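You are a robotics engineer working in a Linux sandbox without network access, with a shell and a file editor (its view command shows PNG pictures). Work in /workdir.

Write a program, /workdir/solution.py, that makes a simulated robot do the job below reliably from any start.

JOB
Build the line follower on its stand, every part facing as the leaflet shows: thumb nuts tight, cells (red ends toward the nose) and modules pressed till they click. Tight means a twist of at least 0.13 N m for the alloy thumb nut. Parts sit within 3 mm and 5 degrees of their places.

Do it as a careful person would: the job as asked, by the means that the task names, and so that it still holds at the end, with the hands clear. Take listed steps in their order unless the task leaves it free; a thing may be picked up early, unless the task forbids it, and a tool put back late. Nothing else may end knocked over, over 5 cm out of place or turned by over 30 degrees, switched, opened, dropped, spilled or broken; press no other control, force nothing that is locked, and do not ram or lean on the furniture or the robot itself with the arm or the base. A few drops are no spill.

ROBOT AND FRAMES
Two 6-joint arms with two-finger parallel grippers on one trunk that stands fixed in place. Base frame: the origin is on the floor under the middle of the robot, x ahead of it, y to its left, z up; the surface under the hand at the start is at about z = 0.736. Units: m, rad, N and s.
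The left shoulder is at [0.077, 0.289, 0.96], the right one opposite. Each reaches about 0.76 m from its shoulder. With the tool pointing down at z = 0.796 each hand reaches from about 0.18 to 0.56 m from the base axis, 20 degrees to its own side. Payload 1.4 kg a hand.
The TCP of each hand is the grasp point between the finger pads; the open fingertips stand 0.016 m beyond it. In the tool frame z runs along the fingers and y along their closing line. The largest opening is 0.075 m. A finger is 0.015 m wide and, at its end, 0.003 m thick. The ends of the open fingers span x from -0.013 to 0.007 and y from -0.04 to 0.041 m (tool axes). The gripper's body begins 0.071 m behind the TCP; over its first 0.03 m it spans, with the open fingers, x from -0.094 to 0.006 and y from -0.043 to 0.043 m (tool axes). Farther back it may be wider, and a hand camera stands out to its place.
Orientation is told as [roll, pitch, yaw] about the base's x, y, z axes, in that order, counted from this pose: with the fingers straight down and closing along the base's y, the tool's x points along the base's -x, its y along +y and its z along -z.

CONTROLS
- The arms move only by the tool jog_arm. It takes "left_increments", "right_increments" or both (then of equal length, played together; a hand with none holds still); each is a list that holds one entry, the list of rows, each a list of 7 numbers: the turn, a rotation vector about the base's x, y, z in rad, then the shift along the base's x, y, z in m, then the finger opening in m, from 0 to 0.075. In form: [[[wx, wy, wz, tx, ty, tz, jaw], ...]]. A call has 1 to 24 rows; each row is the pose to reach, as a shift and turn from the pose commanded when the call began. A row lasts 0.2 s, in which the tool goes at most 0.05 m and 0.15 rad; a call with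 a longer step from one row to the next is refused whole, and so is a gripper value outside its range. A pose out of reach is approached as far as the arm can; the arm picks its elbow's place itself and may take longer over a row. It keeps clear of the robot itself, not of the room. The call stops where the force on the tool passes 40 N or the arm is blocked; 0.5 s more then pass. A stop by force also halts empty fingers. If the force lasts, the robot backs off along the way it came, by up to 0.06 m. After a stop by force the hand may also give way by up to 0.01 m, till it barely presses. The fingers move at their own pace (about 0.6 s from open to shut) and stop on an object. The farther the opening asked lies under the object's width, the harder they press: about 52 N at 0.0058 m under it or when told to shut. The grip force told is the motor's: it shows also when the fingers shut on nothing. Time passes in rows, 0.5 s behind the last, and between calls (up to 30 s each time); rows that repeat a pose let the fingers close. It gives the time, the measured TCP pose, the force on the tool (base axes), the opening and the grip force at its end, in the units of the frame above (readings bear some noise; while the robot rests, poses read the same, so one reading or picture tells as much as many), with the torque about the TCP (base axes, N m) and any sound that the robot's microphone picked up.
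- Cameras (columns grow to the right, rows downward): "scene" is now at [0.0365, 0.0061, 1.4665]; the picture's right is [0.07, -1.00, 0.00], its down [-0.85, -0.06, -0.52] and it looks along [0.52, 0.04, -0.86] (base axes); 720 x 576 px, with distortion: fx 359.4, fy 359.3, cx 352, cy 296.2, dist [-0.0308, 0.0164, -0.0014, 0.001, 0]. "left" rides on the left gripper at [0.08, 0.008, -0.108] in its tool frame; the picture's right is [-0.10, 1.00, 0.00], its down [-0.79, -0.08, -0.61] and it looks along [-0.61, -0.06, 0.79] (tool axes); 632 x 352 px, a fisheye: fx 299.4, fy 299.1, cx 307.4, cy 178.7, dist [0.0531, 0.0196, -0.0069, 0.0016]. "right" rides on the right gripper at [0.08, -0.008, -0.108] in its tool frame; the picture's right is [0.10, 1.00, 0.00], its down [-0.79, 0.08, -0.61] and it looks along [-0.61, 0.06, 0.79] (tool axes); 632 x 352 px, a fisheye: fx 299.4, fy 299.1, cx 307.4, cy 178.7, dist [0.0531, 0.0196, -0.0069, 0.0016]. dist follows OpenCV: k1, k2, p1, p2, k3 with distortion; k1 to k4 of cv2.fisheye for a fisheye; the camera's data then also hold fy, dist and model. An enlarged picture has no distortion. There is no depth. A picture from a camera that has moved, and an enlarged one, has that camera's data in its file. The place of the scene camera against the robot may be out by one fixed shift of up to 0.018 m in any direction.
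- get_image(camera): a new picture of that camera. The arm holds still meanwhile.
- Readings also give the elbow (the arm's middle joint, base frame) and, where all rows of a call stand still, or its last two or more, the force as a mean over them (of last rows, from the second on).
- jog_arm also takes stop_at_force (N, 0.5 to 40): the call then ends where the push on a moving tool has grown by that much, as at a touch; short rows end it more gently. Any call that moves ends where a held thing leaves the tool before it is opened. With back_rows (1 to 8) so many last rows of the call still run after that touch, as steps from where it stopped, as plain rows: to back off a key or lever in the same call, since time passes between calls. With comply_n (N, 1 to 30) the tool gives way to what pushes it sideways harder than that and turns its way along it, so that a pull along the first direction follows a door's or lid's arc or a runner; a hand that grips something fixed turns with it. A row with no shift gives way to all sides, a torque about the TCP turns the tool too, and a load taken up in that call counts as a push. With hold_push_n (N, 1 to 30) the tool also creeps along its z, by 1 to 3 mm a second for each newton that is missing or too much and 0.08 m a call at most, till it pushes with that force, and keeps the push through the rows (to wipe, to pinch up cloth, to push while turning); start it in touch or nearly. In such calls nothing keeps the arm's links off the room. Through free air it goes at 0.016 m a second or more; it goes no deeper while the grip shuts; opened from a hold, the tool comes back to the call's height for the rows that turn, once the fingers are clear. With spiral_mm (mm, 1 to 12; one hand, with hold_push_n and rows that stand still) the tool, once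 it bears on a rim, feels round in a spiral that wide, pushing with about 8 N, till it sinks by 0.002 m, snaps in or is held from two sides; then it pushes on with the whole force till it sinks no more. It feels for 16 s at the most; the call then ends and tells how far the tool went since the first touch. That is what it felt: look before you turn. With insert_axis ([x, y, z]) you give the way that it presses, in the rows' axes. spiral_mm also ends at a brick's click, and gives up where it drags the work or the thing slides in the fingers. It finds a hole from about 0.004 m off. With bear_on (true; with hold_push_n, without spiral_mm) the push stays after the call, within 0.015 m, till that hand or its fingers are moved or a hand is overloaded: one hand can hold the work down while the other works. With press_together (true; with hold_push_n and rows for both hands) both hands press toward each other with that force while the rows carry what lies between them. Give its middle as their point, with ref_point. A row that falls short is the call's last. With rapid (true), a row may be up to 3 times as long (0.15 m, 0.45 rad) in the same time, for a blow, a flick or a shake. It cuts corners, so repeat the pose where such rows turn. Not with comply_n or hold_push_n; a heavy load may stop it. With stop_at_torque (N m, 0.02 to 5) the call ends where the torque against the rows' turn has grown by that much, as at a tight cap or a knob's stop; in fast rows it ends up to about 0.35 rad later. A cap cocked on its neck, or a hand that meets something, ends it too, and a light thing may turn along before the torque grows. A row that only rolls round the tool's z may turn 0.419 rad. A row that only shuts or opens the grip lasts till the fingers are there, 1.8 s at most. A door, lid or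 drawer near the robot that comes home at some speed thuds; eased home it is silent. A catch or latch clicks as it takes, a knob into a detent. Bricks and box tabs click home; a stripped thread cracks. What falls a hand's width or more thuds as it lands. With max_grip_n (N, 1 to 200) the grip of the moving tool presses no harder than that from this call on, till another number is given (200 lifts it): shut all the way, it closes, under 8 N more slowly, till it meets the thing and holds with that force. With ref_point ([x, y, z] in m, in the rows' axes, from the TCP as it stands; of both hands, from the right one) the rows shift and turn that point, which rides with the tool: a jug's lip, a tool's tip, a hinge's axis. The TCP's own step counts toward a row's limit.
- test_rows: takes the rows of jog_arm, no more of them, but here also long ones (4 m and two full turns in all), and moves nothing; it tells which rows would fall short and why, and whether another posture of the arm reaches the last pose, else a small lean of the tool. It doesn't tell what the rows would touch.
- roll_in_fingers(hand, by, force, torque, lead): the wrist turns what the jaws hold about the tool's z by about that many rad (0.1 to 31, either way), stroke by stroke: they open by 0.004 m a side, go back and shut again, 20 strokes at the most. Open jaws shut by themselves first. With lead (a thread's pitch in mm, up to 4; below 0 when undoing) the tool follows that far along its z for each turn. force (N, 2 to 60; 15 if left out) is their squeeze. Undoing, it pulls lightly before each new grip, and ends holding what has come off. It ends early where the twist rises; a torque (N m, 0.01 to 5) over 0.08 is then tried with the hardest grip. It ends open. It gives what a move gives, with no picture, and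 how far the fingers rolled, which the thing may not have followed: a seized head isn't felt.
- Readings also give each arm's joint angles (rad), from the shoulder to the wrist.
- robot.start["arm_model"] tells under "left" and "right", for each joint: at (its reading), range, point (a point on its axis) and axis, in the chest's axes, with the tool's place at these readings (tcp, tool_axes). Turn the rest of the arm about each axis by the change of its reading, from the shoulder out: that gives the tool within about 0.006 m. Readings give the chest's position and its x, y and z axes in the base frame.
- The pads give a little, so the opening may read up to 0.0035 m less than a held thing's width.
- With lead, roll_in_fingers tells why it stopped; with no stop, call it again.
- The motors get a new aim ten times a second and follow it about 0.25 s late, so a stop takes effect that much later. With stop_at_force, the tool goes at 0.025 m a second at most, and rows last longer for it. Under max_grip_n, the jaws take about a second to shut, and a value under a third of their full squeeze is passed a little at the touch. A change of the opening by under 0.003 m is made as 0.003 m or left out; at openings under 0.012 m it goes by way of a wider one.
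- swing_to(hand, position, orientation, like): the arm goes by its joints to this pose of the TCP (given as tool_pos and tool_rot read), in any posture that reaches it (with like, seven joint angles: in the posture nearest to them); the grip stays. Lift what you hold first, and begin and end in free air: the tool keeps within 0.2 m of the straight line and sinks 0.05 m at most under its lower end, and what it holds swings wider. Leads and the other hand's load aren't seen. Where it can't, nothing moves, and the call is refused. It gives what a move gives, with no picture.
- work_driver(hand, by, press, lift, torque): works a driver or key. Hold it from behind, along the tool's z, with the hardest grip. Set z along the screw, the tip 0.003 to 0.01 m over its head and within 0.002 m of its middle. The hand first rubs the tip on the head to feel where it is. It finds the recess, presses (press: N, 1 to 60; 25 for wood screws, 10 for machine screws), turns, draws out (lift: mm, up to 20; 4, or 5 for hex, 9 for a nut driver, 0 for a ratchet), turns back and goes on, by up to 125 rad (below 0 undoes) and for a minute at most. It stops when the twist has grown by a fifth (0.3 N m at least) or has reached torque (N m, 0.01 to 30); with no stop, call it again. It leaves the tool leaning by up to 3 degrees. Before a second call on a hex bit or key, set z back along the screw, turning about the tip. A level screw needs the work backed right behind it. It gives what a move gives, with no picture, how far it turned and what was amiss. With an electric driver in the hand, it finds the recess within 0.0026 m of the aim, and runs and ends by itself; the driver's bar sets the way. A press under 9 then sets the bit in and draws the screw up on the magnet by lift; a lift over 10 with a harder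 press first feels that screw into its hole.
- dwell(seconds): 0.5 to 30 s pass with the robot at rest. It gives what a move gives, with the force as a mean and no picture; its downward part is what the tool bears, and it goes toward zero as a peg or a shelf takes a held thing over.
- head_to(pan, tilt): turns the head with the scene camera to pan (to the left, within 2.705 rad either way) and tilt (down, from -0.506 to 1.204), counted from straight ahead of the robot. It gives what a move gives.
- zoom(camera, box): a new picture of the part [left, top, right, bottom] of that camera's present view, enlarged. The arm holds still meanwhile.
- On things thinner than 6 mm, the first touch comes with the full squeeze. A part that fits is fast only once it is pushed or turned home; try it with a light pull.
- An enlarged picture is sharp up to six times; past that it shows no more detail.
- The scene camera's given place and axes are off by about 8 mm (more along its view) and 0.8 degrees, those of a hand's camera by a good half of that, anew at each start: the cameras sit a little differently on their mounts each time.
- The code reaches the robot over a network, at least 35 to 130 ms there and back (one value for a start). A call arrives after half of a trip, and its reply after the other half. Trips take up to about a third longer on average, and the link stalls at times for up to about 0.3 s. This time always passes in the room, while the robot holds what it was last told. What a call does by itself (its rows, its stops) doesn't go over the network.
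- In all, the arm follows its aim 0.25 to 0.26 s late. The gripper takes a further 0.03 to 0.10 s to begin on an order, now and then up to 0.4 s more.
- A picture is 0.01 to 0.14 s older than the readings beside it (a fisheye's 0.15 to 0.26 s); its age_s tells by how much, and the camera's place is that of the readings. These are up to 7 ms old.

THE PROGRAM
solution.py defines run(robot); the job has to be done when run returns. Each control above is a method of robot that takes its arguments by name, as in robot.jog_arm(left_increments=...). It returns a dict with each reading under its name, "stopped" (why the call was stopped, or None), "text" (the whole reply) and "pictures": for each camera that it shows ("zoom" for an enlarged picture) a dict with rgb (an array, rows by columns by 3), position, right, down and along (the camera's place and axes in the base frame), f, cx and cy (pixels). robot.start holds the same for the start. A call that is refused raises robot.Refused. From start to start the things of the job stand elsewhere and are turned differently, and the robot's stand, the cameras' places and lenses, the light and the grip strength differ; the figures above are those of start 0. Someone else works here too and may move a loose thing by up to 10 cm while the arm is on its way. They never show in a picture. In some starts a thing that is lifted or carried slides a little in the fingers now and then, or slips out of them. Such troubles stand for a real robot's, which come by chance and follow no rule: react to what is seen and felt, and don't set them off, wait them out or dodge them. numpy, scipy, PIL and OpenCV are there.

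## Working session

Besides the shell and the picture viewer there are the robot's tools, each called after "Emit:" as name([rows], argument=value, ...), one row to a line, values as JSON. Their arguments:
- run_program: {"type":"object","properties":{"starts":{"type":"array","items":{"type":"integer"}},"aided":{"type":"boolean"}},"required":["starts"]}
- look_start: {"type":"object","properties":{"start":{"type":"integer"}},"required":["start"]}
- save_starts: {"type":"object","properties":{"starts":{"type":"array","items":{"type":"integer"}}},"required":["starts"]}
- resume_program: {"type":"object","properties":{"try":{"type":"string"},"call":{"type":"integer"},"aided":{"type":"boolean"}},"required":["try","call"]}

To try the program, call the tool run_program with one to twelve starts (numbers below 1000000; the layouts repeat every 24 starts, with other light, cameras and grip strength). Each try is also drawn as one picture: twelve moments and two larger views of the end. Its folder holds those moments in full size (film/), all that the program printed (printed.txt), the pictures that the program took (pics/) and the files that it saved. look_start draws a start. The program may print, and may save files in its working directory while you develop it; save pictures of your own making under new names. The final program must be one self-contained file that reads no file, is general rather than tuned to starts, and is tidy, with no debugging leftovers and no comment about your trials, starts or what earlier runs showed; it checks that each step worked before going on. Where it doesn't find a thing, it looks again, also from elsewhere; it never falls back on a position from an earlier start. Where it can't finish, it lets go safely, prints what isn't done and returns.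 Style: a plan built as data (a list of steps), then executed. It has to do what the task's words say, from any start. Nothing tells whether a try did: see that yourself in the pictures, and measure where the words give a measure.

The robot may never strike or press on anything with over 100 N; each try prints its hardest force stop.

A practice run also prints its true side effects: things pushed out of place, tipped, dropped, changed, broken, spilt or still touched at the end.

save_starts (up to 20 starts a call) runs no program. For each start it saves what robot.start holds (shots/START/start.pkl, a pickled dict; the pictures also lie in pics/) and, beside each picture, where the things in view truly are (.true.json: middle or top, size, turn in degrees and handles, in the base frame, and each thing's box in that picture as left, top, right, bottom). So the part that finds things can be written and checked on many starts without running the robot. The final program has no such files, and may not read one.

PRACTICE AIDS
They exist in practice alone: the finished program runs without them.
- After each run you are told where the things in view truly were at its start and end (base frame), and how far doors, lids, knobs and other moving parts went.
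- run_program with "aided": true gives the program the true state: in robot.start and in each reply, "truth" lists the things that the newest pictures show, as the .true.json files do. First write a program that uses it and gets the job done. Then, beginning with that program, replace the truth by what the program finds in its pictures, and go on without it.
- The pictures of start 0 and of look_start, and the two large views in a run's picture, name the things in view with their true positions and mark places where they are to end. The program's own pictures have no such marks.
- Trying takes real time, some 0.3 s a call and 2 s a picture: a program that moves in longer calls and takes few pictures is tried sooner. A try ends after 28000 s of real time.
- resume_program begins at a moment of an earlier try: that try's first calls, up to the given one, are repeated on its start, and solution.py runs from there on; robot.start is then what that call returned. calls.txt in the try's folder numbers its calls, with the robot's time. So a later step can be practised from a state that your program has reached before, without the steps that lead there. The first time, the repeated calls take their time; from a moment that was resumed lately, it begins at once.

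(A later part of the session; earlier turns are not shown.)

```bash
cd /workdir/dev; cat src/k_handle.py src/i_search.py; cat u9.py u4.py
```

```text
# ----------------------------------------------------------------------------
# Picking up and putting down
# ----------------------------------------------------------------------------

SQUEEZE = 0.008
HOVER = 0.03


def backed(tool, distance):
    """A pose of the tool, drawn back in the plane of its fingers and as steeply as may be."""
    closing = tool[:3, 1]
    return shift(*(distance * unit(UP - closing * closing[2]))) @ tool


def nearest_likeness(kind, pose, reference):
    """Of the poses in which a part looks the same, the one that is turned least from another."""
    likenesses = pose @ SYMMETRIES[kind]
    return likenesses[np.argmax(np.sum(likenesses[:, :3, :3] * reference[:3, :3], axis=(1, 2)))]


def see_held(shop, hand, view):
    """Find how a part sits in the fingers; it may have slid or turned between the pads."""
    tool, solid = view.pose @ inverse(hand.mount), hand.held.solid
    others = shop.landmarks() + shop.clutter() + [(gripper(hand.gap), tool)]
    axes, pivot = np.kron(np.eye(2), tool[:3, :3]), apply(tool, np.array([0, 0, 0.012]))

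    def fitted(expected, start, spread, reaches):
        prior = axes @ stiffness(np.array([1, 3 * spread, 1]) * DEG, np.array([1.5 * spread, 0.5, 0.4 * spread]) * MM) @ axes.T
        fit = fit_edges([view], [(solid, expected)], others, pivot, 4 * prior, reaches, start @ inverse(expected), 4)
        return fit, fit.motion @ expected

    fit, pose = fitted(tool @ hand.first_hold, tool @ hand.hold, 1, (16, 8, 4, 3))
    if fit.match < min(0.6, hand.match - 0.1):
        guesses = []
        for angle in np.array([0, -10, 10, -22, 22, -36, 36]) * DEG:
            turned = turn_about(rot(tool[:3, 1] * angle), pivot) @ tool @ hand.hold
            for score, turn in search_shift(view, [(solid, turned)], others, 0.1 * view.f):
                guesses.append((score * (1 - 0.4 * abs(angle)), shift(*(apply(turn, pivot) - pivot)) @ turned))
        starts = [guess for _, guess in sorted(guesses, key=lambda guess: -guess[0])[:3]]
        ray = unit(pivot - view.pose[:3, 3])
        starts = [shift(*(depth * MM * ray)) @ start for start in starts for depth in (0, 7, -7)]
        slid = max([(fit, pose)] + [fitted(start, start, 5, (14, 7, 4, 3)) for start in starts], key=lambda item: item[0].worth)
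        say('  slide search', fit.match, fit.worth, slid[0].match, slid[0].worth, fmt(axes.T @ twist_of(slid[1] @ inverse(pose), pivot)))  #D
        if slid[0].match > fit.match + 0.1:
            fit, pose = slid
            hand.first_hold = inverse(tool) @ pose
    say('  held', fit.match, fmt(axes.T @ twist_of(pose @ inverse(tool @ hand.hold), pivot)))  #D
    hand.hold, hand.match = inverse(tool) @ pose, fit.match
    snap('held', view, shop.landmarks() + hand.bodies(tool), shop.clutter())  #D
    if fit.match < 0.3:
        raise Trouble(f"the {hand.held.kind} does not show in the fingers")


def inspect(shop, hand, width=0.0):
    """Look at a held part and at what is round it."""
    solid = hand.held.solid
    width = max(width, 0.13, norm(solid.high - solid.low) + 0.03)
    see_held(shop, hand, shop.look(hand, apply(hand.load, solid.middle), width))


def close_on(shop, hand, part, grip, width):
    """From above a part, bring the fingers round it and shut them."""
    tool = part.pose @ grip
    hand.approach(tool)
    say('  at grip', fmt(difference(hand.pose, tool)))  #D
    hand.settle(tool, apply(tool, np.array([0, 0, 0.014])), np.diag(1 / np.r_[[min(0.03, 0.5 * MM / width)] * 3, MM, MM, 0.8 * MM]))
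    miss = inverse(hand.pose) @ tool
    say('  settled', fmt(difference(hand.pose, tool)), hand.force)  #D
    if norm(miss[:3, 3]) > 0.004:
        raise Trouble(f"the fingers do not get round the {part.kind}")
    hand.grip(max(width - SQUEEZE, 0))
    say('  gripped', hand.gap / MM, 'of', width / MM, hand.reply[hand.hand + '_grasp_force'])  #D
    if not width - 0.0042 < hand.gap < width + 0.001:
        raise Trouble(f"the fingers have missed the {part.kind}")
    in_plane = difference(inverse(hand.pose) @ tool, np.eye(4)) * [0, 1, 0, 1, 0, 1]
    hand.hold = hand.first_hold = moved(np.eye(4), in_plane) @ inverse(grip)
    hand.held, hand.width, hand.weight, hand.match = part, width, WEIGHTS.get(part.kind, 0.0), 1.0
    part.on_rest = False
    shop.parts.remove(part)


def pick_up(shop, journey):
    """Take the part of a journey from where it lies; gives the hand that holds it."""
    part = journey.part
    for _ in range(3):
        hand, grip, width, opening = journey.start()
        expected, hand.jaw = part.pose, opening
        shop.travel(hand, hand.joints(backed(expected @ grip, HOVER)))
        check_on(shop, hand, part)
        part.pose = nearest_likeness(part.kind, part.pose, expected)
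        change = difference(part.pose @ grip, expected @ grip)
        say('  found off by', fmt(change))  #D
        if norm(change[3:]) < 0.005 and norm(change[:3]) < 9 * DEG:
            close_on(shop, hand, part, grip, width)
            hand.follow(hand.line(backed(hand.pose, HOVER), 0.011))
            inspect(shop, hand)
            return hand
    raise Trouble(f"the {part.kind} is never where it was seen")


def let_go(shop, hand, opening):
    """Open the fingers, so that the part belongs to the bench again."""
    part = hand.give_up()
    shop.parts.append(part)
    hand.grip(opening)
    return part


def withdraw(hand):
    hand.follow(hand.line(backed(hand.pose, 0.024), 0.009))


def put_down(shop, hand, pose, opening):
    kind, terrain = hand.held.kind, shop.terrain()
    shop.travel(hand, hand.joints(shift(z=0.02) @ pose @ inverse(hand.hold)))
    inspect(shop, hand, 0.3)
    tool = pose @ inverse(hand.hold)
    fingers = apply(tool, opened(FINGERTIPS, [hand.width, opening]).reshape(-1, 3))
    tool = shift(z=max(0.0, -terrain.clearance(fingers))) @ tool
    hand.approach(tool)
    say('  put down', fmt(difference(hand.load, pose)), hand.force)  #D
    part = let_go(shop, hand, opening)
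    part.pose = lying(kind, pose[:3, :3], part.middle, terrain)
    withdraw(hand)
# ----------------------------------------------------------------------------
# Searching for parts
# ----------------------------------------------------------------------------

SEARCH_GRID = np.mgrid[-0.58:0.585:0.01, -0.34:0.285:0.01, 0:0.005:0.01][..., 0].transpose(1, 2, 0)
SURVEY_DISTANCE = 0.29


def study(shop, hand, place, kinds, width, part=None):
    """Take a close view of a place and tell what lies there; a known part is first tried where it should be."""
    view = hand.view(place, width)
    others = shop.landmarks(part) + [known.body for known in shop.parts if known is not part and not known.fitted
                                     and not known.on_rest] + hand.bodies()
    scale = max(2, round(view.f * MM / norm(place - view.pose[:3, 3])))
    novelty, terrain = Novelty(view, others, scale, 15), shop.terrain(part)
    findings = [] if part is None else [confirm(novelty, others, part, terrain)]
    plain = part and (part.on_rest or part.kind not in MAIN_COLOURS) and findings[0].match > 0.48
    if not plain:
        findings += identify(novelty, others, place, kinds, terrain)
    best = max(findings, key=lambda found: found.worth * (1.06 if part and found is findings[0] else 1), default=None)
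    say('study', place / MM, [(f.kind[:4], int(np.degrees(np.arccos(np.clip(f.pose[2, 2], -1, 1)))), int(f.evidence), int(f.area), round(float(f.match), 2)) for f in ([best] + findings[:3] if best else [])])  #D
    snap('study', view, [(SOLIDS[best.kind], best.pose)] if best else others, others)  #D
    if not (plain or best and best.sound):
        return None, view
    if best.kind == "buzzer":
        best.pose = turned_buzzer(view, best.pose, others)[0]
    return best, view


def turned_buzzer(view, pose, others):
    """A buzzer looks alike after a quarter turn but for its strips: its true pose, and whether this view tells."""
    across, along = strip_gap(view, pose, others)
    say('strips', across, along)  #D
    wrong = across > along + 0.06 if across else 0 != along < 0.04
    return (pose @ frame(rot_z(np.pi / 2)) if wrong else pose), bool(across or along)


def take_stock(shop, hand, view):
    """Find lost parts among the things that stand out in a wide view; gives the cells of the search grid it covers."""
    novelty = Novelty(view, shop.landmarks() + shop.clutter() + shop.room + hand.bodies(), 2, 8)

    def in_sight(points):
        x, y, z = np.moveaxis(apply(inverse(view.pose), points), -1, 0)
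        return (np.abs(x) < 0.85 * z) & (y > -1.4 * z) & (np.linalg.norm(points - view.pose[:3, 3], axis=-1) < 0.42)

    for _, spot in novelty.spots()[:16]:
        known = any(np.min(np.linalg.norm(apply(part.pose, outer_points(part.kind))[:, :2] - spot[:2], axis=1)) < 0.012
                    for part in shop.parts)
        if not shop.lost or known or not in_sight(spot):
            continue
        kinds = {part.kind for part in shop.lost + shop.parts if not (part.fitted or part.on_rest)}
        found, _ = study(shop, hand, spot, sorted(kinds), 0.2 if "deck" in kinds else 0.1)
        for part in [part for part in shop.lost if found and part.kind == found.kind][:1]:
            part.pose = found.pose
            shop.lost.remove(part)
            shop.parts.append(part)
    open_ground = cv2.erode((novelty.depth > 0.15).astype(np.uint8), np.ones((9, 9))) > 0
    pixels = view.project(SEARCH_GRID + [0, 0, 0.005])
    at = tuple(np.clip(pixels / 2, 0, np.array(novelty.shape[::-1]) - 1).astype(int).T[::-1].transpose(0, 2, 1))
    unhidden = np.linalg.norm(novelty.points[at] - SEARCH_GRID, axis=-1) < 0.03
    return view.inside(pixels, 10) & open_ground[at] & unhidden & in_sight(SEARCH_GRID)


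def survey(shop, hand, q, point):
    hand.jaw = 0.015
    shop.travel(hand, q)
    view = shop.look(hand, point, 0.66)
    if not view.oriented and len(hand.calibration.sightings) < 3:
        return np.zeros(SEARCH_GRID.shape[:2], bool)
    return take_stock(shop, hand, view)


def search(shop, first_views=()):
    """Look, from ever new places, where lost parts are likeliest to be, until all are found."""
    free = within_reach(SEARCH_GRID) & (Terrain([], shop.ground).height(SEARCH_GRID) < 0.01)
    x, y = SEARCH_GRID[..., 0], SEARCH_GRID[..., 1]
    hope = np.where((np.abs(x) < 0.51) & (y > -0.29) & (y < 0.18), 1.0, 0.15)
    for part in shop.lost:
        if part.pose is not None:
            hope += 20 * np.exp(-np.sum((SEARCH_GRID - part.middle)[..., :2] ** 2, axis=-1) / 0.11 ** 2)
    hope, cameras = hope * free, []
    for hand, point in first_views:
        hope[survey(shop, hand, shop.viewpoint(point, SURVEY_DISTANCE, [hand])[1], point)] *= 0.05
    for turn in range(16):
        if not shop.lost:
            return
        point = SEARCH_GRID[np.unravel_index(np.argmax(cv2.GaussianBlur(hope, (0, 0), 5) * free), hope.shape)]
        hope *= 1 - 0.5 * np.exp(-np.sum((SEARCH_GRID - point) ** 2, axis=-1) / 0.06 ** 2)
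        try:
            hand, q = shop.viewpoint(point, SURVEY_DISTANCE - 0.05 * (turn > 5), shop.hands, 0.4 * (turn > 5), cameras)
        except Trouble:
            continue
        hope[survey(shop, hand, q, point)] *= 0.05
        cameras = cameras[-3:] + [hand.camera[:3, 3]]


def lose(shop, part):
    if part in shop.parts:
        shop.parts.remove(part)
    part.on_rest, part.fitted = False, ""
    shop.lost.append(part)


def check_on(shop, hand, part):
    """Look at a part that a hand hovers over; it counts as lost if it is not there."""
    wide = shop.look(hand, part.middle, 0.4)
    found, view = study(shop, hand, part.middle, [part.kind], max(0.11, norm(part.solid.high - part.solid.low) + 0.05), part)
    if not found:
        lose(shop, part)
        take_stock(shop, hand, wide)
        raise Trouble(f"the {part.kind} is no longer where it was")
    part.pose = found.pose
from u6 import *
def why(w,part,g):
    J=Journey(w,part,g);T=J.terrain
    o=[part.kind,np.round(part.middle/MM),'tilt %.0f'%np.degrees(np.arccos(np.clip(part.pose[2,2],-1,1))),'x',np.round(part.pose[:2,0],1),'z',np.round(part.pose[:2,2],1)]
    for h in w.hands:
        r=norm((part.middle-h.calibration.foot[:3,3])[:2])
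        n=np.isfinite(J.costs(h,part.pose)).any(0).sum()
        n0=np.isfinite(holds(h,part.kind,part.pose,J.grips,w.ground)[0]).any(0).sum()
        n1=np.isfinite(holds(h,part.kind,part.pose,J.grips,Terrain([]))[0]).any(0).sum()
        o+=[h.hand[0],'r%.2f'%r,n,n0,n1]
    o+=['near',[(p.kind[:4],np.round((p.middle-part.middle)[:2]/MM)) for p in w.parts if p is not part and norm(p.middle-part.middle)<.07]]
    print('   ',*o)
if __name__=='__main__':
  for s in map(int,sys.argv[1:]):
    w=fake(s);populate(w,s);o=[];t0=time.time()
    for k,g in GOALS:
        ps=[p for p in w.parts if p.kind==k and not p.fitted]
        if not ps: w.parts.append(Part(k,g,True));o.append('-');continue
        part=min(ps,key=lambda p:Journey(w,p,g).best_start()[0])
        tilt=np.degrees(np.arccos(np.clip(part.pose[2,2],-1,1)));r=simulate(w,part,g)
        if '!!' in r: why(w,part,g)
        o.append(k[:3]+(f'({tilt:.0f})' if tilt>5 else '')+r);part.pose=g;part.fitted=True
    print(s,*o,'%.0fs'%(time.time()-t0),flush=True)
from sv import *
from r1 import board
def say(*a,**k): pass
class FH:
    def __init__(s,name,B): s.hand=name;s.side=1 if name=='left' else -1;s.calibration=Calibration(inverse(B)@shift(.06,.3*s.side,.96))
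def fake(s):
    B=board(s);w=Workshop.__new__(Workshop);w.hands=[FH(h,B) for h in('left','right')];w.fixtures=[(BENCH,np.eye(4)),(CHASSIS,np.eye(4))];w.room=[(WALLS,np.eye(4)),(PLINTH,inverse(B))]
    w.ground=Terrain(w.fixtures+w.room);w.parts=[Part(k,p,on_rest=True) for k,p in RESTS];return w
def mm(x,y,z,yaw=0): return frame(rot_z(yaw),np.array([x,y,z])*MM)
GOALS=[('drive unit',mm(114,-8.4,36.5)),('drive unit',mm(114,8.4,36.5,np.pi)),('clamp bar',mm(114,0,48.8)),('thumb nut',mm(114,0,54.8)),('cell',mm(12.25,17.5,35)),('cell',mm(12.25,-17.5,35)),('deck',mm(12,0,54)),('thumb nut',mm(-48,0,57)),('thumb nut',mm(72,0,57)),('buzzer',mm(-19,0,59.5)),('driver',mm(10,0,59.5)),('controller',mm(41,0,59.5)),('range sensor',mm(-78.1,0,26.5)),('line sensor',mm(-114.1,29,26.5)),('line sensor',mm(-114.1,-29,26.5))]
if __name__=='__main__':
  t0=time.time();print({k:len(grips_of(k).poses) for k in SOLIDS},time.time()-t0)
  for s in range(24):
    w=fake(s);o=[]
    for k,g in GOALS:
        part=next((p for p in w.parts if p.kind==k and not p.fitted),None) or Part(k,None)
        J=Journey(w,part,g);c=min(J.onward[h].min() for h in w.hands)
        if part.pose is not None:
            src=min((J.costs(h,part.pose)+J.grips.costs).min() for h in w.hands);o.append('%.1f/%.1f/%.0f'%(src,c,J.best_start()[0]))
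        else: o.append('%.1f'%c);w.parts.append(part)
        part.pose=g;part.fitted=True
    print(s,*o)
```

```bash
cd /workdir/dev; cat src/h_world.py src/g_room.py
```

```text
# ----------------------------------------------------------------------------
# What is known of the bench, and getting about above it
# ----------------------------------------------------------------------------

FOLDED = np.array([0.3, -0.5, 0.2, 1.4, 0, 0])
STRAY_HEIGHT = 0.02


@dataclass(eq=False)
class Part:
    kind: str
    pose: np.ndarray
    fitted: str = ""
    on_rest: bool = False
    thread: float = 0.0

    @property
    def solid(self):
        return SOLIDS[self.kind]

    @property
    def body(self):
        return self.solid, self.pose

    @property
    def middle(self):
        return apply(self.pose, self.solid.middle)


class Workshop:
    """The two hands and the parts that lie about or are fitted; a held part belongs to its hand."""

    def __init__(self, robot):
        self.robot = robot
        board, match = find_board(robot.zoom(camera="scene", box=[0, 0, 720, 576])["pictures"]["zoom"])
        say('board', match, '')  #D
        self.hands = [Hand(robot, name, board) for name in ("left", "right")]
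        self.fixtures = [(BENCH, np.eye(4)), (CHASSIS, np.eye(4))]
        self.room = [(WALLS, np.eye(4)), (PLINTH, inverse(board))]
        self.ground = Terrain(self.fixtures + self.room)
        self.parts = [Part(kind, pose, on_rest=True) for kind, pose in RESTS]
        self.lost = [Part(kind, None) for kind in LOOSE]
        self.working = None
        globals()['SHOP'] = self  #D

    def landmarks(self, without=None):
        return self.fixtures + [part.body for part in self.parts if (part.fitted or part.on_rest) and part is not without]

    def clutter(self, without=None):
        return [part.body for part in self.parts if not (part.fitted or part.on_rest) and part is not without]

    def look(self, hand, point, width):
        """A view round a point, with its camera's pose corrected by the landmarks in it."""
        view = hand.view(point, width)
        before = hand.pose  #D
        fit = hand.orient(view, self.landmarks(), self.clutter() + self.room)
        say('  look', fit.match, int(fit.support), fmt(difference(hand.pose, before)))  #D
        if not hand.held: snap('look', view, self.landmarks(), self.clutter() + hand.bodies())  #D
        return view

    def terrain(self, without=None):
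        return Terrain([part.body for part in self.parts if part is not without], self.ground)

    def other(self, hand):
        return self.hands[hand is self.hands[0]]

    def folded(self, hand):
        return FOLDED * [hand.side, 1, 1, 1, 1, 1]

    def headroom(self, hand, q, terrain):
        """How far a hand, its load and its arm stay from everything, with margins fit for travel."""
        calibration, other = hand.calibration, self.other(hand)
        tool, spine = calibration.modelled(q), arm_spine(calibration, q)
        points = [opened(FINGERTIPS[::3], hand.jaw), opened(FINGER_ROOTS[::3], hand.jaw), HAND_BODY[::2]]
        if hand.held:
            points.append(apply(hand.hold, skin(hand.held.solid, 0.015)))
        points = apply(tool, np.vstack(points))
        theirs = np.vstack([arm_spine(other.calibration, other.q), apply(other.pose, [[0, 0, -0.02], [0.08, 0, -0.11]])])
        ours = np.concatenate([spine, points[..., ::12, :]], axis=-2)
        apart = np.linalg.norm(ours[..., None, :] - theirs, axis=-1).min((-1, -2)) - 0.11
        return np.minimum.reduce([terrain.clearance(points, 14), points[..., 2].min(-1) - STRAY_HEIGHT, apart,
                                  terrain.clearance(spine, ARM_RADIUS + 10) - ARM_RADIUS * MM])

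    def way_up(self, hand, q, terrain):
        """Joint angles, from these straight up until the hand is above its surroundings."""
        pose = hand.calibration.pose(q)
        path = np.array([q] + [hand.joints(shift(z=0.015 * k) @ pose) for k in range(1, 7)])
        possible = np.all((path > JOINT_LOW - [0, 0, 0.1, 0, 0, 0]) & (path < JOINT_HIGH), axis=1)
        path = path[:1 + np.cumprod(possible[1:]).sum()]
        return list(path[:1 + np.argmax(np.minimum(self.headroom(hand, path, terrain), 0.008) - 1e-4 * np.arange(len(path)))])

    def route(self, hand, start, end, terrain):
        """The shortest clear one of many arched ways between two postures, as a function of the share gone."""
        random = np.random.default_rng(0)
        lift = np.linalg.lstsq(jacobian((start + end) / 2, forward((start + end) / 2)[:3, 3])[3:, :4], UP, rcond=0.05)[0]
        bulges = [np.r_[lift * height, 0, 0] for height in np.arange(0, 0.2, 0.02)]
        bulges += [(self.folded(hand) - (start + end) / 2) * random.random() * [0, 1, 1, 1, 1, 0]
                   + random.normal(0, 0.15, 6) for _ in range(200)]

        def way(bulge, shares):
            arch = np.sqrt(np.sin(np.pi * np.clip(shares, 0, 1))) * np.minimum(1, 8 * np.minimum(shares, 1 - shares))
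            return start + np.outer(shares, end - start) + np.outer(arch, bulge)

        first, last = (self.headroom(hand, q, terrain) for q in (start, end))
        for bulge in sorted(bulges, key=norm):
            q = way(bulge, np.linspace(0, 1, 41))
            at = forward(q)[:, :3, 3]
            needed = np.minimum.reduce([first + 0.2 * np.linalg.norm(at - at[0], axis=1), np.full(len(q), 0.02),
                                        last + 0.2 * np.linalg.norm(at - at[-1], axis=1)]) - 0.003
            allowed = (np.all(q > np.minimum.reduce([JOINT_LOW, start, end]) - 1e-6)
                       and np.all(q < np.maximum.reduce([JOINT_HIGH, start, end]) + 1e-6))
            if allowed and np.all(self.headroom(hand, q, terrain) > needed):
                return partial(way, bulge)
        raise Trouble(f"the {hand.hand} hand finds no clear way")

    def travel(self, hand, q):
        """Take a hand to a posture: up out of any nook, over, and down into the new one."""
        other = self.other(hand)
        if norm(other.q - self.folded(other)) > 0.3 and norm(q - self.folded(hand)) > 0.3:
            self.travel(other, self.folded(other))
        if self.working is not hand:
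            self.working = hand
            hand.swing(hand.aim)
        terrain = self.terrain()
        near = difference(hand.calibration.pose(q), hand.pose)
        if norm(near[3:5]) < 0.004 and norm(near[:3]) < 0.06:
            path = hand.line(hand.calibration.pose(q), 0.012)
        else:
            up, down = self.way_up(hand, hand.q, terrain), self.way_up(hand, q, terrain)[::-1]
            way = self.route(hand, up[-1], down[0], terrain)
            shares = np.linspace(0, 1, 101)
            poses = forward(way(shares))
            steps = np.linalg.norm(difference(poses[1:], poses[:-1]).reshape(-1, 2, 3), axis=2) / [0.3, 0.06]
            gone = np.r_[0, np.cumsum(steps.max(1) + 1e-6)]
            eased = (1 - np.cos(np.linspace(0, np.pi, int(1.3 * gone[-1]) + 4)[1:])) / 2
            path = [*up[1:], *way(np.interp(eased * gone[-1], gone, shares)), *down[len(down) == 1:]]
        reply = hand.follow(path, rapid=True)
        say('  travel', hand.hand, len(path), 'to', hand.pose[:3, 3] / MM, 'miss', fmt(difference(hand.pose, hand.calibration.pose(q))), reply['stopped'])  #D
        if reply["stopped"]:
            raise Trouble(f"the {hand.hand} hand was stopped on its way: {reply['stopped']}")

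    def viewpoint(self, point, distance, hands, slant=0.0, shun=()):
        """A hand and a posture whose camera looks down on a point, from another side than the shunned places."""
        turns = np.array([rot_z(azimuth) @ rot_x(np.pi - tilt) @ rot_z(roll) @ rot_x(-0.42)
                          for azimuth in np.arange(12) * np.pi / 6 for tilt in np.radians([8, 20, 32, 44])
                          for roll in np.arange(12) * np.pi / 6])
        sights = turns @ rot_x(0.42)[:, 2]
        cameras = frame(turns, point - distance * sights)
        terrain, choices = self.terrain(), []
        for hand in hands:
            q = hand.calibration.rough_joints(cameras @ inverse(hand.mount))
            cost = 3 * np.abs(np.arccos(-sights[:, 2]) - slant) + 0.15 * np.abs(q - hand.q).max(1) + strain(q)
            for place in shun:
                cost += 2 * np.exp(-np.sum((sights - unit(point - place)) ** 2, axis=1) / 0.4 ** 2)
            margin = 0.015 + 3 * np.sqrt(hand.calibration.doubt(hand.q)[5, 5])
            good = np.flatnonzero(strain(q) < 1)
            good = good[self.headroom(hand, q[good], terrain) > min(margin, 0.06)]
            choices += [(cost[k], hand, q[k]) for k in good]
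        if not choices:
            raise Trouble("no camera can be brought to look there")
        return min(choices, key=lambda choice: choice[0])[1:]
# ----------------------------------------------------------------------------
# Keeping clear: a map of heights, and the bulk of a hand and its arm
# ----------------------------------------------------------------------------

WALLS = Solid([block(0, 440, 1400, 120, -12, 1200, "white", edges=False),
               *[block(660 * side, 0, 100, 1200, -12, 1200, "white", edges=False) for side in SIDES]])
PLINTH = Solid([block(-100, 0, 500, 920, 0, 895, "black", edges=False)])


class Terrain:
    """The heights of bodies on a grid of one millimetre."""

    CORNER, CELLS = np.array([-0.7, -0.6]), np.array([1400, 1050])

    def __init__(self, bodies, ground=None):
        heights = np.full(self.CELLS, TABLE, np.float32) if ground is None else ground.widened(0).copy()
        for solid, pose in bodies:
            cells = (apply(pose, solid.corners)[:, :2] - self.CORNER) / MM
            normals = solid.planes[:, :3] @ pose[:3, :3].T + [0, 0, 1e-9]
            offsets = solid.planes[:, 3] + normals @ pose[:3, 3] + 0.3 * MM * np.hypot(*normals.T[:2])
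            for k in range(len(solid.pieces)):
                own = cells[solid.corner_at[k]:solid.corner_at[k + 1]]
                low, high = (np.clip(end, 0, self.CELLS).astype(int) for end in (own.min(0), own.max(0) + 2))
                x, y = np.ogrid[low[0]:high[0], low[1]:high[1]]
                x, y, top, bottom = x * MM + self.CORNER[0], y * MM + self.CORNER[1], np.inf, -np.inf
                for face in range(solid.plane_at[k], solid.plane_at[k + 1]):
                    level = (offsets[face] - normals[face, 0] * x - normals[face, 1] * y) / normals[face, 2]
                    if normals[face, 2] > 0:
                        top = np.minimum(top, level)
                    else:
                        bottom = np.maximum(bottom, level)
                patch = heights[low[0]:high[0], low[1]:high[1]]
                patch[:] = np.maximum(patch, np.where(top >= bottom, top, TABLE))
        self.maps = {0: heights}

    def widened(self, spread):
        """The map with every body grown sideways by so many millimetres."""
        if spread not in self.maps:
            shape = cv2.MORPH_ELLIPSE if 1 < spread < 8 else cv2.MORPH_RECT
            self.maps[spread] = cv2.dilate(self.maps[0], cv2.getStructuringElement(shape, (2 * spread + 1,) * 2))
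        return self.maps[spread]

    def height(self, points, spread=0):
        x, y = (np.clip((points[..., k] - self.CORNER[k]) / MM + 0.5, 0, self.CELLS[k] - 1).astype(int) for k in (0, 1))
        return self.widened(spread)[x, y]

    def clearance(self, points, spread=0):
        """How far the lowest of some points (..., n, 3) stays above the map."""
        return np.min(points[..., 2] - self.height(points, spread), axis=-1)


def finger_points(levels, across):
    """Points on the inner and the outer face of both fingers when they are shut."""
    sections = np.array(FINGER[::-1])
    points = []
    for z in levels:
        x0, x1, y0, y1 = (np.interp(z, sections[:, 0], sections[:, k]) for k in range(1, 5))
        points += [(x, side * max(y, 0.01), z) for x in np.linspace(x0, x1, across) for y in (y0, y1) for side in SIDES]
    return np.array(points) * MM


def skin(solid, spacing):
    """Points spread over the corners and the long edges of a solid's pieces."""
    points = []
    for piece in solid.pieces:
        first, second = np.split(piece.corners, 2)
        for start, end in ((first, second), (first, np.roll(first, 1, 0)), (second, np.roll(second, 1, 0))):
            count = int(np.linalg.norm(end - start, axis=1).max() / spacing) + 2
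            points.append(np.linspace(start, end, count).reshape(-1, 3))
    points = np.vstack(points)
    spread = points[np.unique(np.round(points / (0.7 * spacing)), axis=0, return_index=True)[1]]
    return np.vstack([solid.corners[ConvexHull(solid.corners).vertices], spread])


FINGERTIPS = finger_points((16, 14.7, 10.5, 6, 1, -5), 4)
FINGER_ROOTS = finger_points((-12, -20, -28, -38, -48, -56, -63), 5)
HAND_BODY = MM * np.array([(x, y, z) for x in np.linspace(-90, 6, 7) for y in np.linspace(-46, 46, 7) for z in (-69, -100)
                           if x in (-90, 6) or abs(y) == 46 or z == -69]
                          + [(x, y, z) for x, z in ((40, -100), (68, -103), (88, -94), (106, -118), (88, -140))
                             for y in (-24, -8, 8, 24)])
ARM_RADIUS = 40


def opened(points, opening):
    """Points of the fingers at one opening, or at each of several."""
    return points + np.multiply.outer(np.asarray(opening) / 2, np.sign(points) * [0, 1, 0])


def arm_spine(calibration, q):
    """The middles of balls that fill an arm from its elbow to its hand's motor."""
    frames = calibration.foot @ link_frames(q + calibration.values[6:12])
    joints = frames[..., :3, 3]
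    forearm = [apply(frames[..., 2, :, :], np.array([x, 0, 0.06])) for x in np.linspace(0, 0.245, 6)]
    hand = [apply(frames[..., 5, :, :], np.array([x, 0, 0])) for x in (0, 0.035)]
    return np.stack([joints[..., 2, :], *forearm, (joints[..., 3, :] + joints[..., 4, :]) / 2, *hand], axis=-2)


def strain(q, leeway=0.0):
    """How near joint angles come to their ends and the elbow to being straight: 0 is easy, 1 too much."""
    room = np.minimum(q - JOINT_LOW, JOINT_HIGH - q) - 0.06 + leeway * np.array([0.8, 0.8, 2, 0.8, 0.8, 0.8])
    return np.clip(1 - room / np.array([0.1, 0.1, 0.35, 0.15, 0.3, 0.12]), 0, 1).max(-1)
```

```bash
cd /workdir/dev; cat src/c_kit.py | sed -n 1,194p; cat u6.py; grep -n "def stances" -A32 src/*.py | cut -d- -f3- | head -70
```

```text
# ----------------------------------------------------------------------------
# The kit (mm). The board's frame has its origin under the middle of the chassis,
# x toward the tail, y away from the robot and z up from the board's top.
# ----------------------------------------------------------------------------

BOARD_LOW, BOARD_HIGH = np.array([-428.5, -129.8]) * MM, np.array([430.7, 359.2]) * MM
TABLE = -12 * MM
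PLATE = 24
DECK_TOP = 57
SOCKET_BASE = 2.5
SOCKETS = {"line sensor": (11, 18), "range sensor": (11, 24), "buzzer": (11, 13),
           "driver": (15.2, 20), "controller": (15.2, 38)}
SIDES = (-1, 1)


def over_board(points):
    return np.all((points[..., :2] > BOARD_LOW) & (points[..., :2] < BOARD_HIGH), axis=-1)


def socket(kind, x, y, z):
    spacing, length = SOCKETS[kind]
    rows = [block(x + side * spacing / 2, y, 2.54, length, z, z + SOCKET_BASE, "black") for side in SIDES]
    return rows + [block(x, y, spacing - 3.7, 0.7 * length, z, z + 6, "black")]


def stud(x, low, high):
    return [rod("z", x, 0, 2.5, low, high - 0.8, "steel", sides=12),
            rod("z", x, 0, 2.5, high - 0.8, high, "white", sides=12, taper=0.68)]


def chassis():
    z = PLATE
    pieces = [block(-98, 0, 72, 92, z - 4, z, "grey"), block(16, 0, 156, 72, z - 4, z, "grey"),
              block(114, 0, 40, 119.6, z - 4, z, "grey"), *socket("range sensor", -78.1, 0, z), *stud(114, z, 66)]
    for x in (-48, 72):
        pieces += [rod("z", x, 0, 6.55, z, 54, "brass", sides=6, phase=np.pi / 6), *stud(x, 54, 68)]
    for side in SIDES:
        y = 17.5 * side
        pieces += [*socket("line sensor", -114.1, 29 * side, z),
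                   block(-22.6, y, 2.9, 15.8, z, z + 16.9, "red"), block(46.6, y, 2.9, 15.8, z, z + 16.9, "black"),
                   block(12, y, 50, 8, z, z + 1.9, "black"),
                   block(-32.3, y + 0.8, 8, 1.85, z, z + 0.2, "pink"), block(-32.3, y + 0.8, 1.85, 8, z, z + 0.2, "pink"),
                   block(114, 6.35 * side, 33.8, 2.4, z, z + 12.3, "grey"),
                   block(114, 60.9 * side, 33.8, 1.9, z, z + 7.5, "grey")]
        for other in SIDES:
            pieces += [block(x, y + 11.1 * other, 5.8, 2.8, z, z + 11.9, "black") for x in (-12, 36)]
            pieces += [block(114 + 15 * other, 34 * side, 3.9, 43.9, z, z + 14.3, "grey"),
                       block(114 + 11.25 * other, 4.3 * side, 3.3, 6.3, z, z + 30.8, "grey")]
    return pieces


def leaflet():
    foot = np.array([157.5, 5.3])
    up, back = np.array([0.497, 0.868]) * 283, np.array([0.868, -0.497]) * 2
    return prism("x", [foot, foot + back, foot + back + up, foot + up], -209.2, 211, "white")


def bench():
    """The board with all that is fixed to it."""
    middle, size = (BOARD_LOW + BOARD_HIGH) / 2 / MM, (BOARD_HIGH - BOARD_LOW) / MM
    pieces = [block(*middle, *size, -12, 0, "wood"), block(0, 7, 1260, 785, -40, -12, "table", edges=False),
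              leaflet(), block(1, -114, 120, 16, 0, 0.3, "white"),
              block(-72, 0, 76, 80, 0, PLATE - 4, "cream"), block(98, 0, 64, 80, 0, PLATE - 4, "cream")]
    for side in SIDES:
        pieces += [block(x, 39.8 * side, 17.4, 6.4, 0, 27.8, "cream") for x in (-52.9, 84.7)]
        pieces += [block(-394, -20 + 22 * side, 32, 7.8, 0, 12, "wood"), block(271.2 + 40 * side, 65, 8, 44, 0, 12, "wood")]
        pieces += [block(x + 15.7 * side, 24.8, 6.6, 43, 0, 26.7, "cream") for x in (-317.1, -217.1)]
        pieces += [block(x, -70 + 11.1 * side, 6, 2.8, 0, 6.2, "cream") for x in (-338.5, -298.5, -228.5, -188.5)]
    return pieces + [block(x, 24.8, 31, 43, 0, 20, "cream") for x in (-317.1, -217.1)]


def drive_unit():
    """Its origin is on the axis at the motor's inner end; the wheel lies toward -y."""
    return [rod("y", 0, 0, 12.3, -4.5, 0, "black"), rod("y", 0, 0, 12.3, -30.4, -4.5, "white"),
            rod("y", 0, 0, 12.3, -50.6, -30.4, "yellow"), rod("y", 0, 0, 2, -57.5, -50.6, "steel", sides=8, edges=False),
            rod("y", 0, 0, 30.05, -61.5, -57.5, "black", sides=36, taper=0.962),
            rod("y", 0, 0, 30.05, -61.5, -65.5, "black", sides=36, taper=0.962),
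            rod("y", 0, 0, 25, -65.52, -57.48, "yellow", sides=36)]


def clamp_bar():
    return [block(0, 0, 18, 84, 0, 6, "red"), rod("z", 0, 0, 3.3, -0.02, 6.02, "maroon", sides=16)]


def thumb_nut():
    return [rod("z", 0, 0, 8.75, 3, 12, "steel"), rod("z", 0, 0, 5.55, 0, 3, "steel"),
            rod("z", 0, 0, 2.75, -0.02, 12.02, "bore", sides=16)]


def cell():
    return [rod("x", 0, 0, 9, -23.6, 32.5, "green"), rod("x", 0, 0, 9, -31.3, -23.6, "red"),
            rod("x", 0, 0, 3.9, -33, -31.3, "steel", sides=12)]


def deck():
    return [block(0, 0, 148, 58, 0, 3, "white"), block(0, 0, 110, 20, 0.02, 1, "white", edges=False),
            *[rod("z", 60 * side, 0, 3.2, -0.02, 3.02, "bore", sides=16) for side in SIDES],
            *socket("buzzer", -31, 0, 3), *socket("driver", -2, 0, 3), *socket("controller", 29, 0, 3),
            prism("z", [(-71.2, -20.8), (-62, -26.8), (-62, -14.8)], 3, 3.05, "red"),
            block(-55.5, -20.8, 13, 4.8, 3, 3.05, "red")]


def module(kind, width, length, colour):
    """A circuit board, 8.5 to 10.1 mm high, on two socket strips."""
    spacing, strip = SOCKETS[kind]
    return [block(0, 0, width, length, 8.5, 10.1, colour),
            *[block(side * spacing / 2, 0, 2.54, strip, 0, 8.5, "black") for side in SIDES]]


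def line_sensor():
    return [*module("line sensor", 16, 24, "purple"), block(0, 0, 7, 9, 10.1, 14.1, "black"),
            *[block(0, 8.6 * side, 5, 2, 10.1, 11.3, "white") for side in SIDES]]


def controller():
    return [*module("controller", 18, 45, "blue"), block(0, 3.1, 8.6, 8.6, 10.1, 11.1, "black"),
            block(0, 14.4, 4, 3, 10.1, 12.1, "white"), block(0, -19.5, 8, 8, 10.1, 13.6, "steel")]


def driver():
    return [*module("driver", 20, 28, "red"), block(0, -4, 8, 7, 10.1, 11.2, "black"),
            block(0, 9.1, 16, 7, 10.1, 18, "green")]


def buzzer():
    return [*module("buzzer", 16, 16, "orange"), rod("z", 0, 0, 6, 10.1, 18.1, "black"),
            rod("z", 0, 0, 1, 18.1, 18.2, "white", sides=8)]


def range_sensor():
    return [*module("range sensor", 16, 28, "teal"), block(3.9, 0, 1.6, 45, 10.1, 30.9, "teal"),
            *[rod("x", 13 * side, 20.5, 8, -8.2, 3.1, "steel") for side in SIDES]]


SOLIDS = {"drive unit": Solid(drive_unit()), "clamp bar": Solid(clamp_bar()), "thumb nut": Solid(thumb_nut()),
          "cell": Solid(cell()), "deck": Solid(deck()), "buzzer": Solid(buzzer()), "driver": Solid(driver()),
          "controller": Solid(controller()), "range sensor": Solid(range_sensor()), "line sensor": Solid(line_sensor())}
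BENCH, CHASSIS = Solid(bench()), Solid(chassis())

# The parts that wait on rests of the bench, and where the rests hold them.
RESTS = [("drive unit", shift(-0.2171, 0.0504, 0.0325)), ("drive unit", shift(-0.3171, 0.0504, 0.0325)),
         ("clamp bar", shift(-0.394, -0.020, 0.012)), ("deck", shift(0.2712, 0.065, 0.012))]


LOOSE = ["cell"] * 2 + ["thumb nut"] * 3 + ["line sensor"] * 2 + ["buzzer", "driver", "controller", "range sensor"]
WEIGHTS = {"drive unit": 0.7, "cell": 0.45, "deck": 0.35}


def spins(axis, count):
    return frame(rot_axis(axis, np.arange(count) * 2 * np.pi / count))


# The motions that leave a part looking and working the same.
SYMMETRIES = {kind: spins(2, 1) for kind in SOLIDS} | {
    "thumb nut": spins(2, 24), "cell": spins(0, 36), "drive unit": spins(1, 36),
    "line sensor": spins(2, 2), "buzzer": spins(2, 2),
    "clamp bar": np.vstack([spins(2, 2), spins(2, 2) @ frame(rot_y(np.pi), (0, 0, 0.006))])}


@cache
def stances(kind):
    """The turns in which a part can lie on a flat top, each with whether it lies there firmly."""
    solid = SOLIDS[kind]
    masses = [ConvexHull(piece.corners).volume for piece in solid.pieces]
    corners = solid.corners - np.average([piece.corners.mean(0) for piece in solid.pieces], axis=0, weights=masses)
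    around = rot_z(np.arange(24) * np.pi / 12)
    slack = (0.12 if len(SYMMETRIES[kind]) > 4 else 0.01) * MM
    downs, found = [], []
    for down in sorted(ConvexHull(corners).equations[:, :3], key=lambda down: np.max(corners @ down)):
        R = rot_between(down, -UP)
        heights = [-np.min(corners @ R.T @ (around @ rot_x(tip)[2]).T, axis=0).max() for tip in np.arange(21) * DEG]
        known = any(np.max(SYMMETRIES[kind][:, :3, :3] @ other @ down) > np.cos(9 * DEG) for other in downs)
        if not known and min(heights[:9]) > heights[0] - slack:
            downs.append(down)
            found.append((R, min(heights) > heights[0] - slack))
    return found


# Sections of a finger: z, the span of x, and the span of y outward from the pad (tool axes).
FINGER = [(16, -4.5, 3, 0.5, 2.3), (14.7, -6, 6.2, -0.05, 2.75), (-12, -28, 6.2, 0.45, 7.55),
          (-26.3, -40, 6.4, 1.5, 13.35), (-47.7, -62.7, 6.6, 2.8, 22.1), (-53.8, -86, 6.6, 3.75, 24.8),
          (-62.8, -93.6, 6.6, 5, 24.6)]


def gripper(opening):
    """The fingers and the body of a hand; only the front of the fingers has edges to be fitted."""
    def ring(side, z, x0, x1, y0, y1):
        return [(x, side * (y + opening / MM / 2), z) for x, y in ((x0, y0), (x1, y0), (x1, y1), (x0, y1))]
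    return Solid([Piece(np.array(ring(side, *a) + ring(side, *b)) * MM, "finger", edges=b[0] > -50)
                  for side in SIDES for a, b in zip(FINGER, FINGER[1:])]
                 + [block(-45, 0, 96, 96, -100, -58, "finger", edges=False),
                    block(-44, 0, 62, 62, -200, -100, "finger", edges=False)])


from u4 import *
# chart tests with the poses found in the surveys
import r1
KINDS = {'drive unit': 'drive unit', 'clamp bar': 'clamp bar', 'upper deck': 'deck', 'lithium cell': 'cell', 'line sensor': 'line sensor',
         'alloy thumb nut': 'thumb nut', 'controller board': 'controller', 'driver module': 'driver', 'buzzer module': 'buzzer', 'range sensor': 'range sensor'}
def populate(w,s):
    B=board(s);byaw=np.arctan2(B[1,0],B[0,0])
    for t in r1.truth(s):
        k=KINDS.get(t['name'])
        if k not in LOOSE: continue
        c=apply(inverse(B),np.array(t['centre']));tilt=t.get('tilt',0)
        if k=='cell': R=np.eye(3)
        else: R=min(stances(k),key=lambda st:abs(np.degrees(np.arccos(np.clip(st[0][2,2],-1,1)))-tilt))[0]
        w.parts.append(Part(k,lying(k,rot_z(t['yaw']*DEG-byaw)@R,c,w.ground)))
def simulate(w,part,g):
    J=Journey(w,part,g);o=''
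    for n in range(5):
        try:
            H,grip,width,opening=J.start();c=J.best_start()[0]
            H.hold,H.width=inverse(grip),width
            pose,last,_=J.next_stop(H)
        except Trouble as e: return o+'!!'
        o+=('%.0f'%c if n==0 else '')+H.hand[0].upper();part.pose=pose
        if last: break
    return o
if __name__=='__main__':
  for s in map(int,sys.argv[1:]):
    w=fake(s);populate(w,s);o=[];t0=time.time()
    for k,g in GOALS:
        ps=[p for p in w.parts if p.kind==k and not p.fitted]
        if not ps: w.parts.append(Part(k,g,True));o.append('-');continue
        part=min(ps,key=lambda p:Journey(w,p,g).best_start()[0])
        tilt=np.degrees(np.arccos(np.clip(part.pose[2,2],-1,1)))
        o.append(k[:3]+(f'({tilt:.0f})' if tilt>5 else '')+simulate(w,part,g));part.pose=g;part.fitted=True
    print(s,*o,'%.0fs'%(time.time()-t0))
src/c_kit.py:161:def stances(kind):
    """The turns in which a part can lie on a flat top, each with whether it lies there firmly."""
    solid = SOLIDS[kind]
    masses = [ConvexHull(piece.corners).volume for piece in solid.pieces]
    corners = solid.corners - np.average([piece.corners.mean(0) for piece in solid.pieces], axis=0, weights=masses)
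    around = rot_z(np.arange(24) * np.pi / 12)
    slack = (0.12 if len(SYMMETRIES[kind]) > 4 else 0.01) * MM
    downs, found = [], []
    for down in sorted(ConvexHull(corners).equations[:, :3], key=lambda down: np.max(corners @ down)):
        R = rot_between(down, -UP)
        heights = [-np.min(corners @ R.T @ (around @ rot_x(tip)[2]).T, axis=0).max() for tip in np.arange(21) * DEG]
        known = any(np.max(SYMMETRIES[kind][:, :3, :3] @ other @ down) > np.cos(9 * DEG) for other in downs)
        if not known and min(heights[:9]) > heights[0] - slack:
            downs.append(down)
            found.append((R, min(heights) > heights[0] - slack))
    return found


# Sections of a finger: z, the span of x, and the span of y outward from the pad (tool axes).
FINGER = [(16, -4.5, 3, 0.5, 2.3), (14.7, -6, 6.2, -0.05, 2.75), (-12, -28, 6.2, 0.45, 7.55),
          (-26.3, -40, 6.4, 1.5, 13.35), (-47.7, -62.7, 6.6, 2.8, 22.1), (-53.8, -86, 6.6, 3.75, 24.8),
          (-62.8, -93.6, 6.6, 5, 24.6)]


def gripper(opening):
    """The fingers and the body of a hand; only the front of the fingers has edges to be fitted."""
    def ring(side, z, x0, x1, y0, y1):
        return [(x, side * (y + opening / MM / 2), z) for x, y in ((x0, y0), (x1, y0), (x1, y1), (x0, y1))]
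    return Solid([Piece(np.array(ring(side, *a) + ring(side, *b)) * MM, "finger", edges=b[0] > -50)
                  for side in SIDES for a, b in zip(FINGER, FINGER[1:])]
                 + [block(-45, 0, 96, 96, -100, -58, "finger", edges=False),
                    block(-44, 0, 62, 62, -200, -100, "finger", edges=False)])
```

```bash
cd /workdir/dev; export OMP_NUM_THREADS=1; (python u9.py $(seq 0 11) > o1.txt 2>&1 &) ; python u9.py $(seq 12 23) > o2.txt 2>&1; sleep 20; cat o1.txt o2.txt
```

```text
    line sensor [79. 94.  7.] tilt 0 x [-0.8  0.6] z [0. 0.] l r0.61 0 18 72 r r0.64 0 0 24 near [('driv', array([ 35., -52.]))]
0 dri1L dri2L cla3L thu2R cel2L cel9LL dec5R thu1L thu3R buz6RL dri10RL con3L ran(90)8RL lin!! lin6RL 17s
    range sensor [475.  35.  -4.] tilt 90 x [-0.  0.] z [ 0.9 -0.5] l r1.01 0 0 0 r r0.53 0 0 0 near []
1 dri1R dri2R cla7LR thu1R cel1R cel2R dec1R thu1R thu1R buz4R dri7RR con2R ran(90)!! lin3R lin1R 9s
2 dri1R dri2R cla7LR thu1R cel1R cel2R dec1R thu1R thu2R buz1R dri1R con2R ran(90)8RR lin2R lin3R 6s
    cell [-134.  111.    9.] tilt 0 x [ 0.4 -0.9] z [0. 0.] l r0.70 0 0 14 r r0.67 0 0 8 near []
3 dri2R dri8LR cla8LR thu1R cel7LR cel!! dec3R thu2R thu1R buz3R dri2R con2R ran(90)17RRR lin7R lin11RL 13s
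    thumb nut [463. -31.  -6.] tilt 180 x [-0.8  0.6] z [ 0. -0.] l r0.82 0 0 0 r r0.48 30 30 32 near []
4 dri1L dri5L cla3L thu3R cel1L cel1L dec5R thu5R thu(180)!! buz7RL dri8R con9R ran(90)12RRL lin1L lin1L 13s
    line sensor [142. 128.   7.] tilt 0 x [ 0.1 -1. ] z [0. 0.] l r0.69 0 0 0 r r0.63 0 0 46 near []
5 dri1L dri5L cla3L thu2R cel4L cel4L dec5R thu4R thu3R buz(104)20RL dri7R con5R ran(90)8RL lin6RL lin!! 14s
    thumb nut [132. 106.   6.] tilt 0 x [ 0.2 -1. ] z [0. 0.] l r0.68 0 0 18 r r0.65 0 10 36 near []
6 dri1L dri9LR cla3L thu3R cel2L cel2L dec5R thu1L thu!! buz8RL dri8RL con7R ran(90)12RRL lin3L lin4L 17s
    thumb nut [ 212. -162.   -6.] tilt 180 x [0.9 0.5] z [-0. -0.] l r0.58 6 6 6 r r0.37 32 32 32 near []
    range sensor [454.  43.  -4.] tilt 90 x [-0.  0.] z [ 0.8 -0.7] l r0.88 0 0 0 r r0.60 0 0 0 near []
    line sensor [ 71. 117.   7.] tilt 0 x [ 0.7 -0.7] z [0. 0.] l r0.64 0 0 48 r r0.67 0 14 24 near []
7 dri1L dri3L cla3L thu3R cel1L cel1L dec5R thu(90)11RL thu(180)!! buz7RL dri7RL con10RL ran(90)!! lin1L lin!! 18s
    controller [463. 104.  -6.] tilt 177 x [-0.8 -0.6] z [ 0. -0.] l r0.89 0 0 0 r r0.62 0 0 0 near []
8 dri1L dri5L cla3L thu3L cel1L cel6LL dec5R thu1L thu2L buz(180)21LL dri(158)16RLL con(177)!! ran(90)12RRL lin5L lin9RL 15s
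    line sensor [ 76. 100.   7.] tilt 0 x [ 0.9 -0.4] z [0. 0.] l r0.70 0 0 2 r r0.59 0 24 102 near []
9 dri2L dri7LR cla6L thu1R cel4L cel4L dec4R thu2L thu1R buz7R dri3R con3R ran(99)14RL lin9RL lin!! 13s
    line sensor [109. 102.   7.] tilt 0 x [ 0.1 -1. ] z [0. 0.] l r0.68 0 0 0 r r0.60 0 16 68 near [('driv', array([  5., -61.]))]
10 dri1L dri6L cla6L thu1R cel2L cel2L dec4R thu1L thu1R buz13R dri3R con4R ran(90)13RRL lin7RL lin!! 12s
    line sensor [132.  94.   7.] tilt 0 x [ 1.  -0.1] z [0. 0.] l r0.73 0 0 0 r r0.59 0 52 140 near [('driv', array([-18., -53.]))]
11 dri3L dri8LR cla4L thu2R cel5L cel3L dec3R thu3L thu2R buz9R dri7R con8R ran(90)15RL lin!! lin8RL 18s
12 dri0L dri2L cla2L thu1L cel1L cel2L dec6R thu2L thu3R buz6RL dri6RL con7RL ran(90)7RL lin2L lin8RL 14s
    controller [465.  55.  -6.] tilt 177 x [1.  0.2] z [-0.  0.] l r0.98 0 0 0 r r0.52 5 5 5 near []
13 dri4L dri8LR cla8LR thu1R cel1R cel6L dec1R thu3R thu1R buz4R dri3R con(177)!! ran(90)17RL lin11R lin(82)16RL 15s
    range sensor [446.  64.   4.] tilt 99 x [-0.2 -0. ] z [1. 0.] l r0.94 0 0 0 r r0.53 72 72 102 near []
14 dri2L dri6LR cla5L thu1R cel3L cel3L dec1R thu2R thu3R buz3R dri3R con2R ran(99)!! lin7R lin7RL 13s
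    buzzer [301. 150.   9.] tilt 0 x [0.9 0.5] z [0. 0.] l r0.78 0 0 0 r r0.72 0 0 0 near []
    driver [446.  73.  -3.] tilt 0 x [0. 1.] z [0. 0.] l r0.83 0 0 0 r r0.64 0 0 18 near []
15 dri1L dri5L cla2L thu3L cel1L cel1L dec13RL thu4L thu(90)11RL buz!! dri!! con9RL ran(99)9LL lin6L lin6RL 15s
    line sensor [100. 106.   7.] tilt 0 x [ 0.3 -1. ] z [0. 0.] l r0.71 0 0 0 r r0.57 0 16 68 near []
16 dri2L dri7LR cla3L thu1R cel3L cel3L dec2R thu3L thu1R buz6R dri4R con3R ran(90)14RL lin!! lin(180)18RRL 13s
    thumb nut [-25. 118.   6.] tilt 0 x [-1.   0.2] z [0. 0.] l r0.70 0 0 2 r r0.62 0 0 36 near []
17 dri2R dri6LR cla7LR thu1R cel4R cel6R dec1R thu2R thu!! buz(104)21RL dri2R con3R ran(90)14RR lin7R lin5R 18s
    line sensor [ 66. 110.   7.] tilt 0 x [-0.1 -1. ] z [0. 0.] l r0.60 0 16 68 r r0.72 0 0 0 near []
18 dri1L dri2L cla2L thu2L cel1L cel4L dec12RL thu2L thu4R buz6RL dri9RL con7RL ran(90)7LL lin!! lin7RL 16s
    thumb nut [116. 102.   6.] tilt 0 x [ 0.8 -0.6] z [0. 0.] l r0.60 0 18 54 r r0.65 0 6 36 near [('driv', array([ -2., -61.])), ('line', array([49., -1.]))]
    range sensor [450.  46.  -3.] tilt 90 x [ 0. -0.] z [-1.   0.2] l r0.80 0 0 0 r r0.54 0 0 0 near []
    line sensor [165. 101.   7.] tilt 0 x [-0. -1.] z [0. 0.] l r0.63 0 12 38 r r0.63 0 16 46 near []
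19 dri0L dri2L cla2L thu1L cel1L cel1L dec6R thu5R thu!! buz5L dri6RL con7R ran(90)!! lin!! lin(180)18LRL 15s
    thumb nut [ 89. 133.   6.] tilt 0 x [-0.4  0.9] z [0. 0.] l r0.66 0 0 18 r r0.68 0 4 18 near []
20 dri1L dri3L cla3L thu3R cel1L cel6LL dec5R thu4R thu!! buz8RL dri7RL con8RL ran(90)8RL lin7L lin(180)18RRL 18s
21 dri0L dri2L cla2L thu2L cel2L cel3L dec8R thu2L thu4R buz1L dri7RL con10RL ran(90)7RL lin2L lin(180)18RRL 11s
    thumb nut [ 89. 125.   6.] tilt 0 x [ 0.7 -0.7] z [0. 0.] l r0.70 0 0 0 r r0.64 0 4 36 near []
    controller [462. -12.  -6.] tilt 177 x [0.9 0.5] z [-0.  0.] l r0.91 0 0 0 r r0.53 4 4 4 near []
22 dri1L dri8LR cla4L thu2R cel3L cel2L dec4R thu5R thu!! buz7R dri5R con(177)!! ran(90)13RRL lin7RL lin7R 17s
    range sensor [441. -52.   7.] tilt 99 x [-0.2  0. ] z [ 1.  -0.1] l r0.77 0 0 0 r r0.40 98 98 198 near []
23 dri1L dri5L cla2L thu2R cel1L cel8LL dec3R thu4R thu2R buz8R dri7RL con8RL ran(99)!! lin1L lin4L 12s
```

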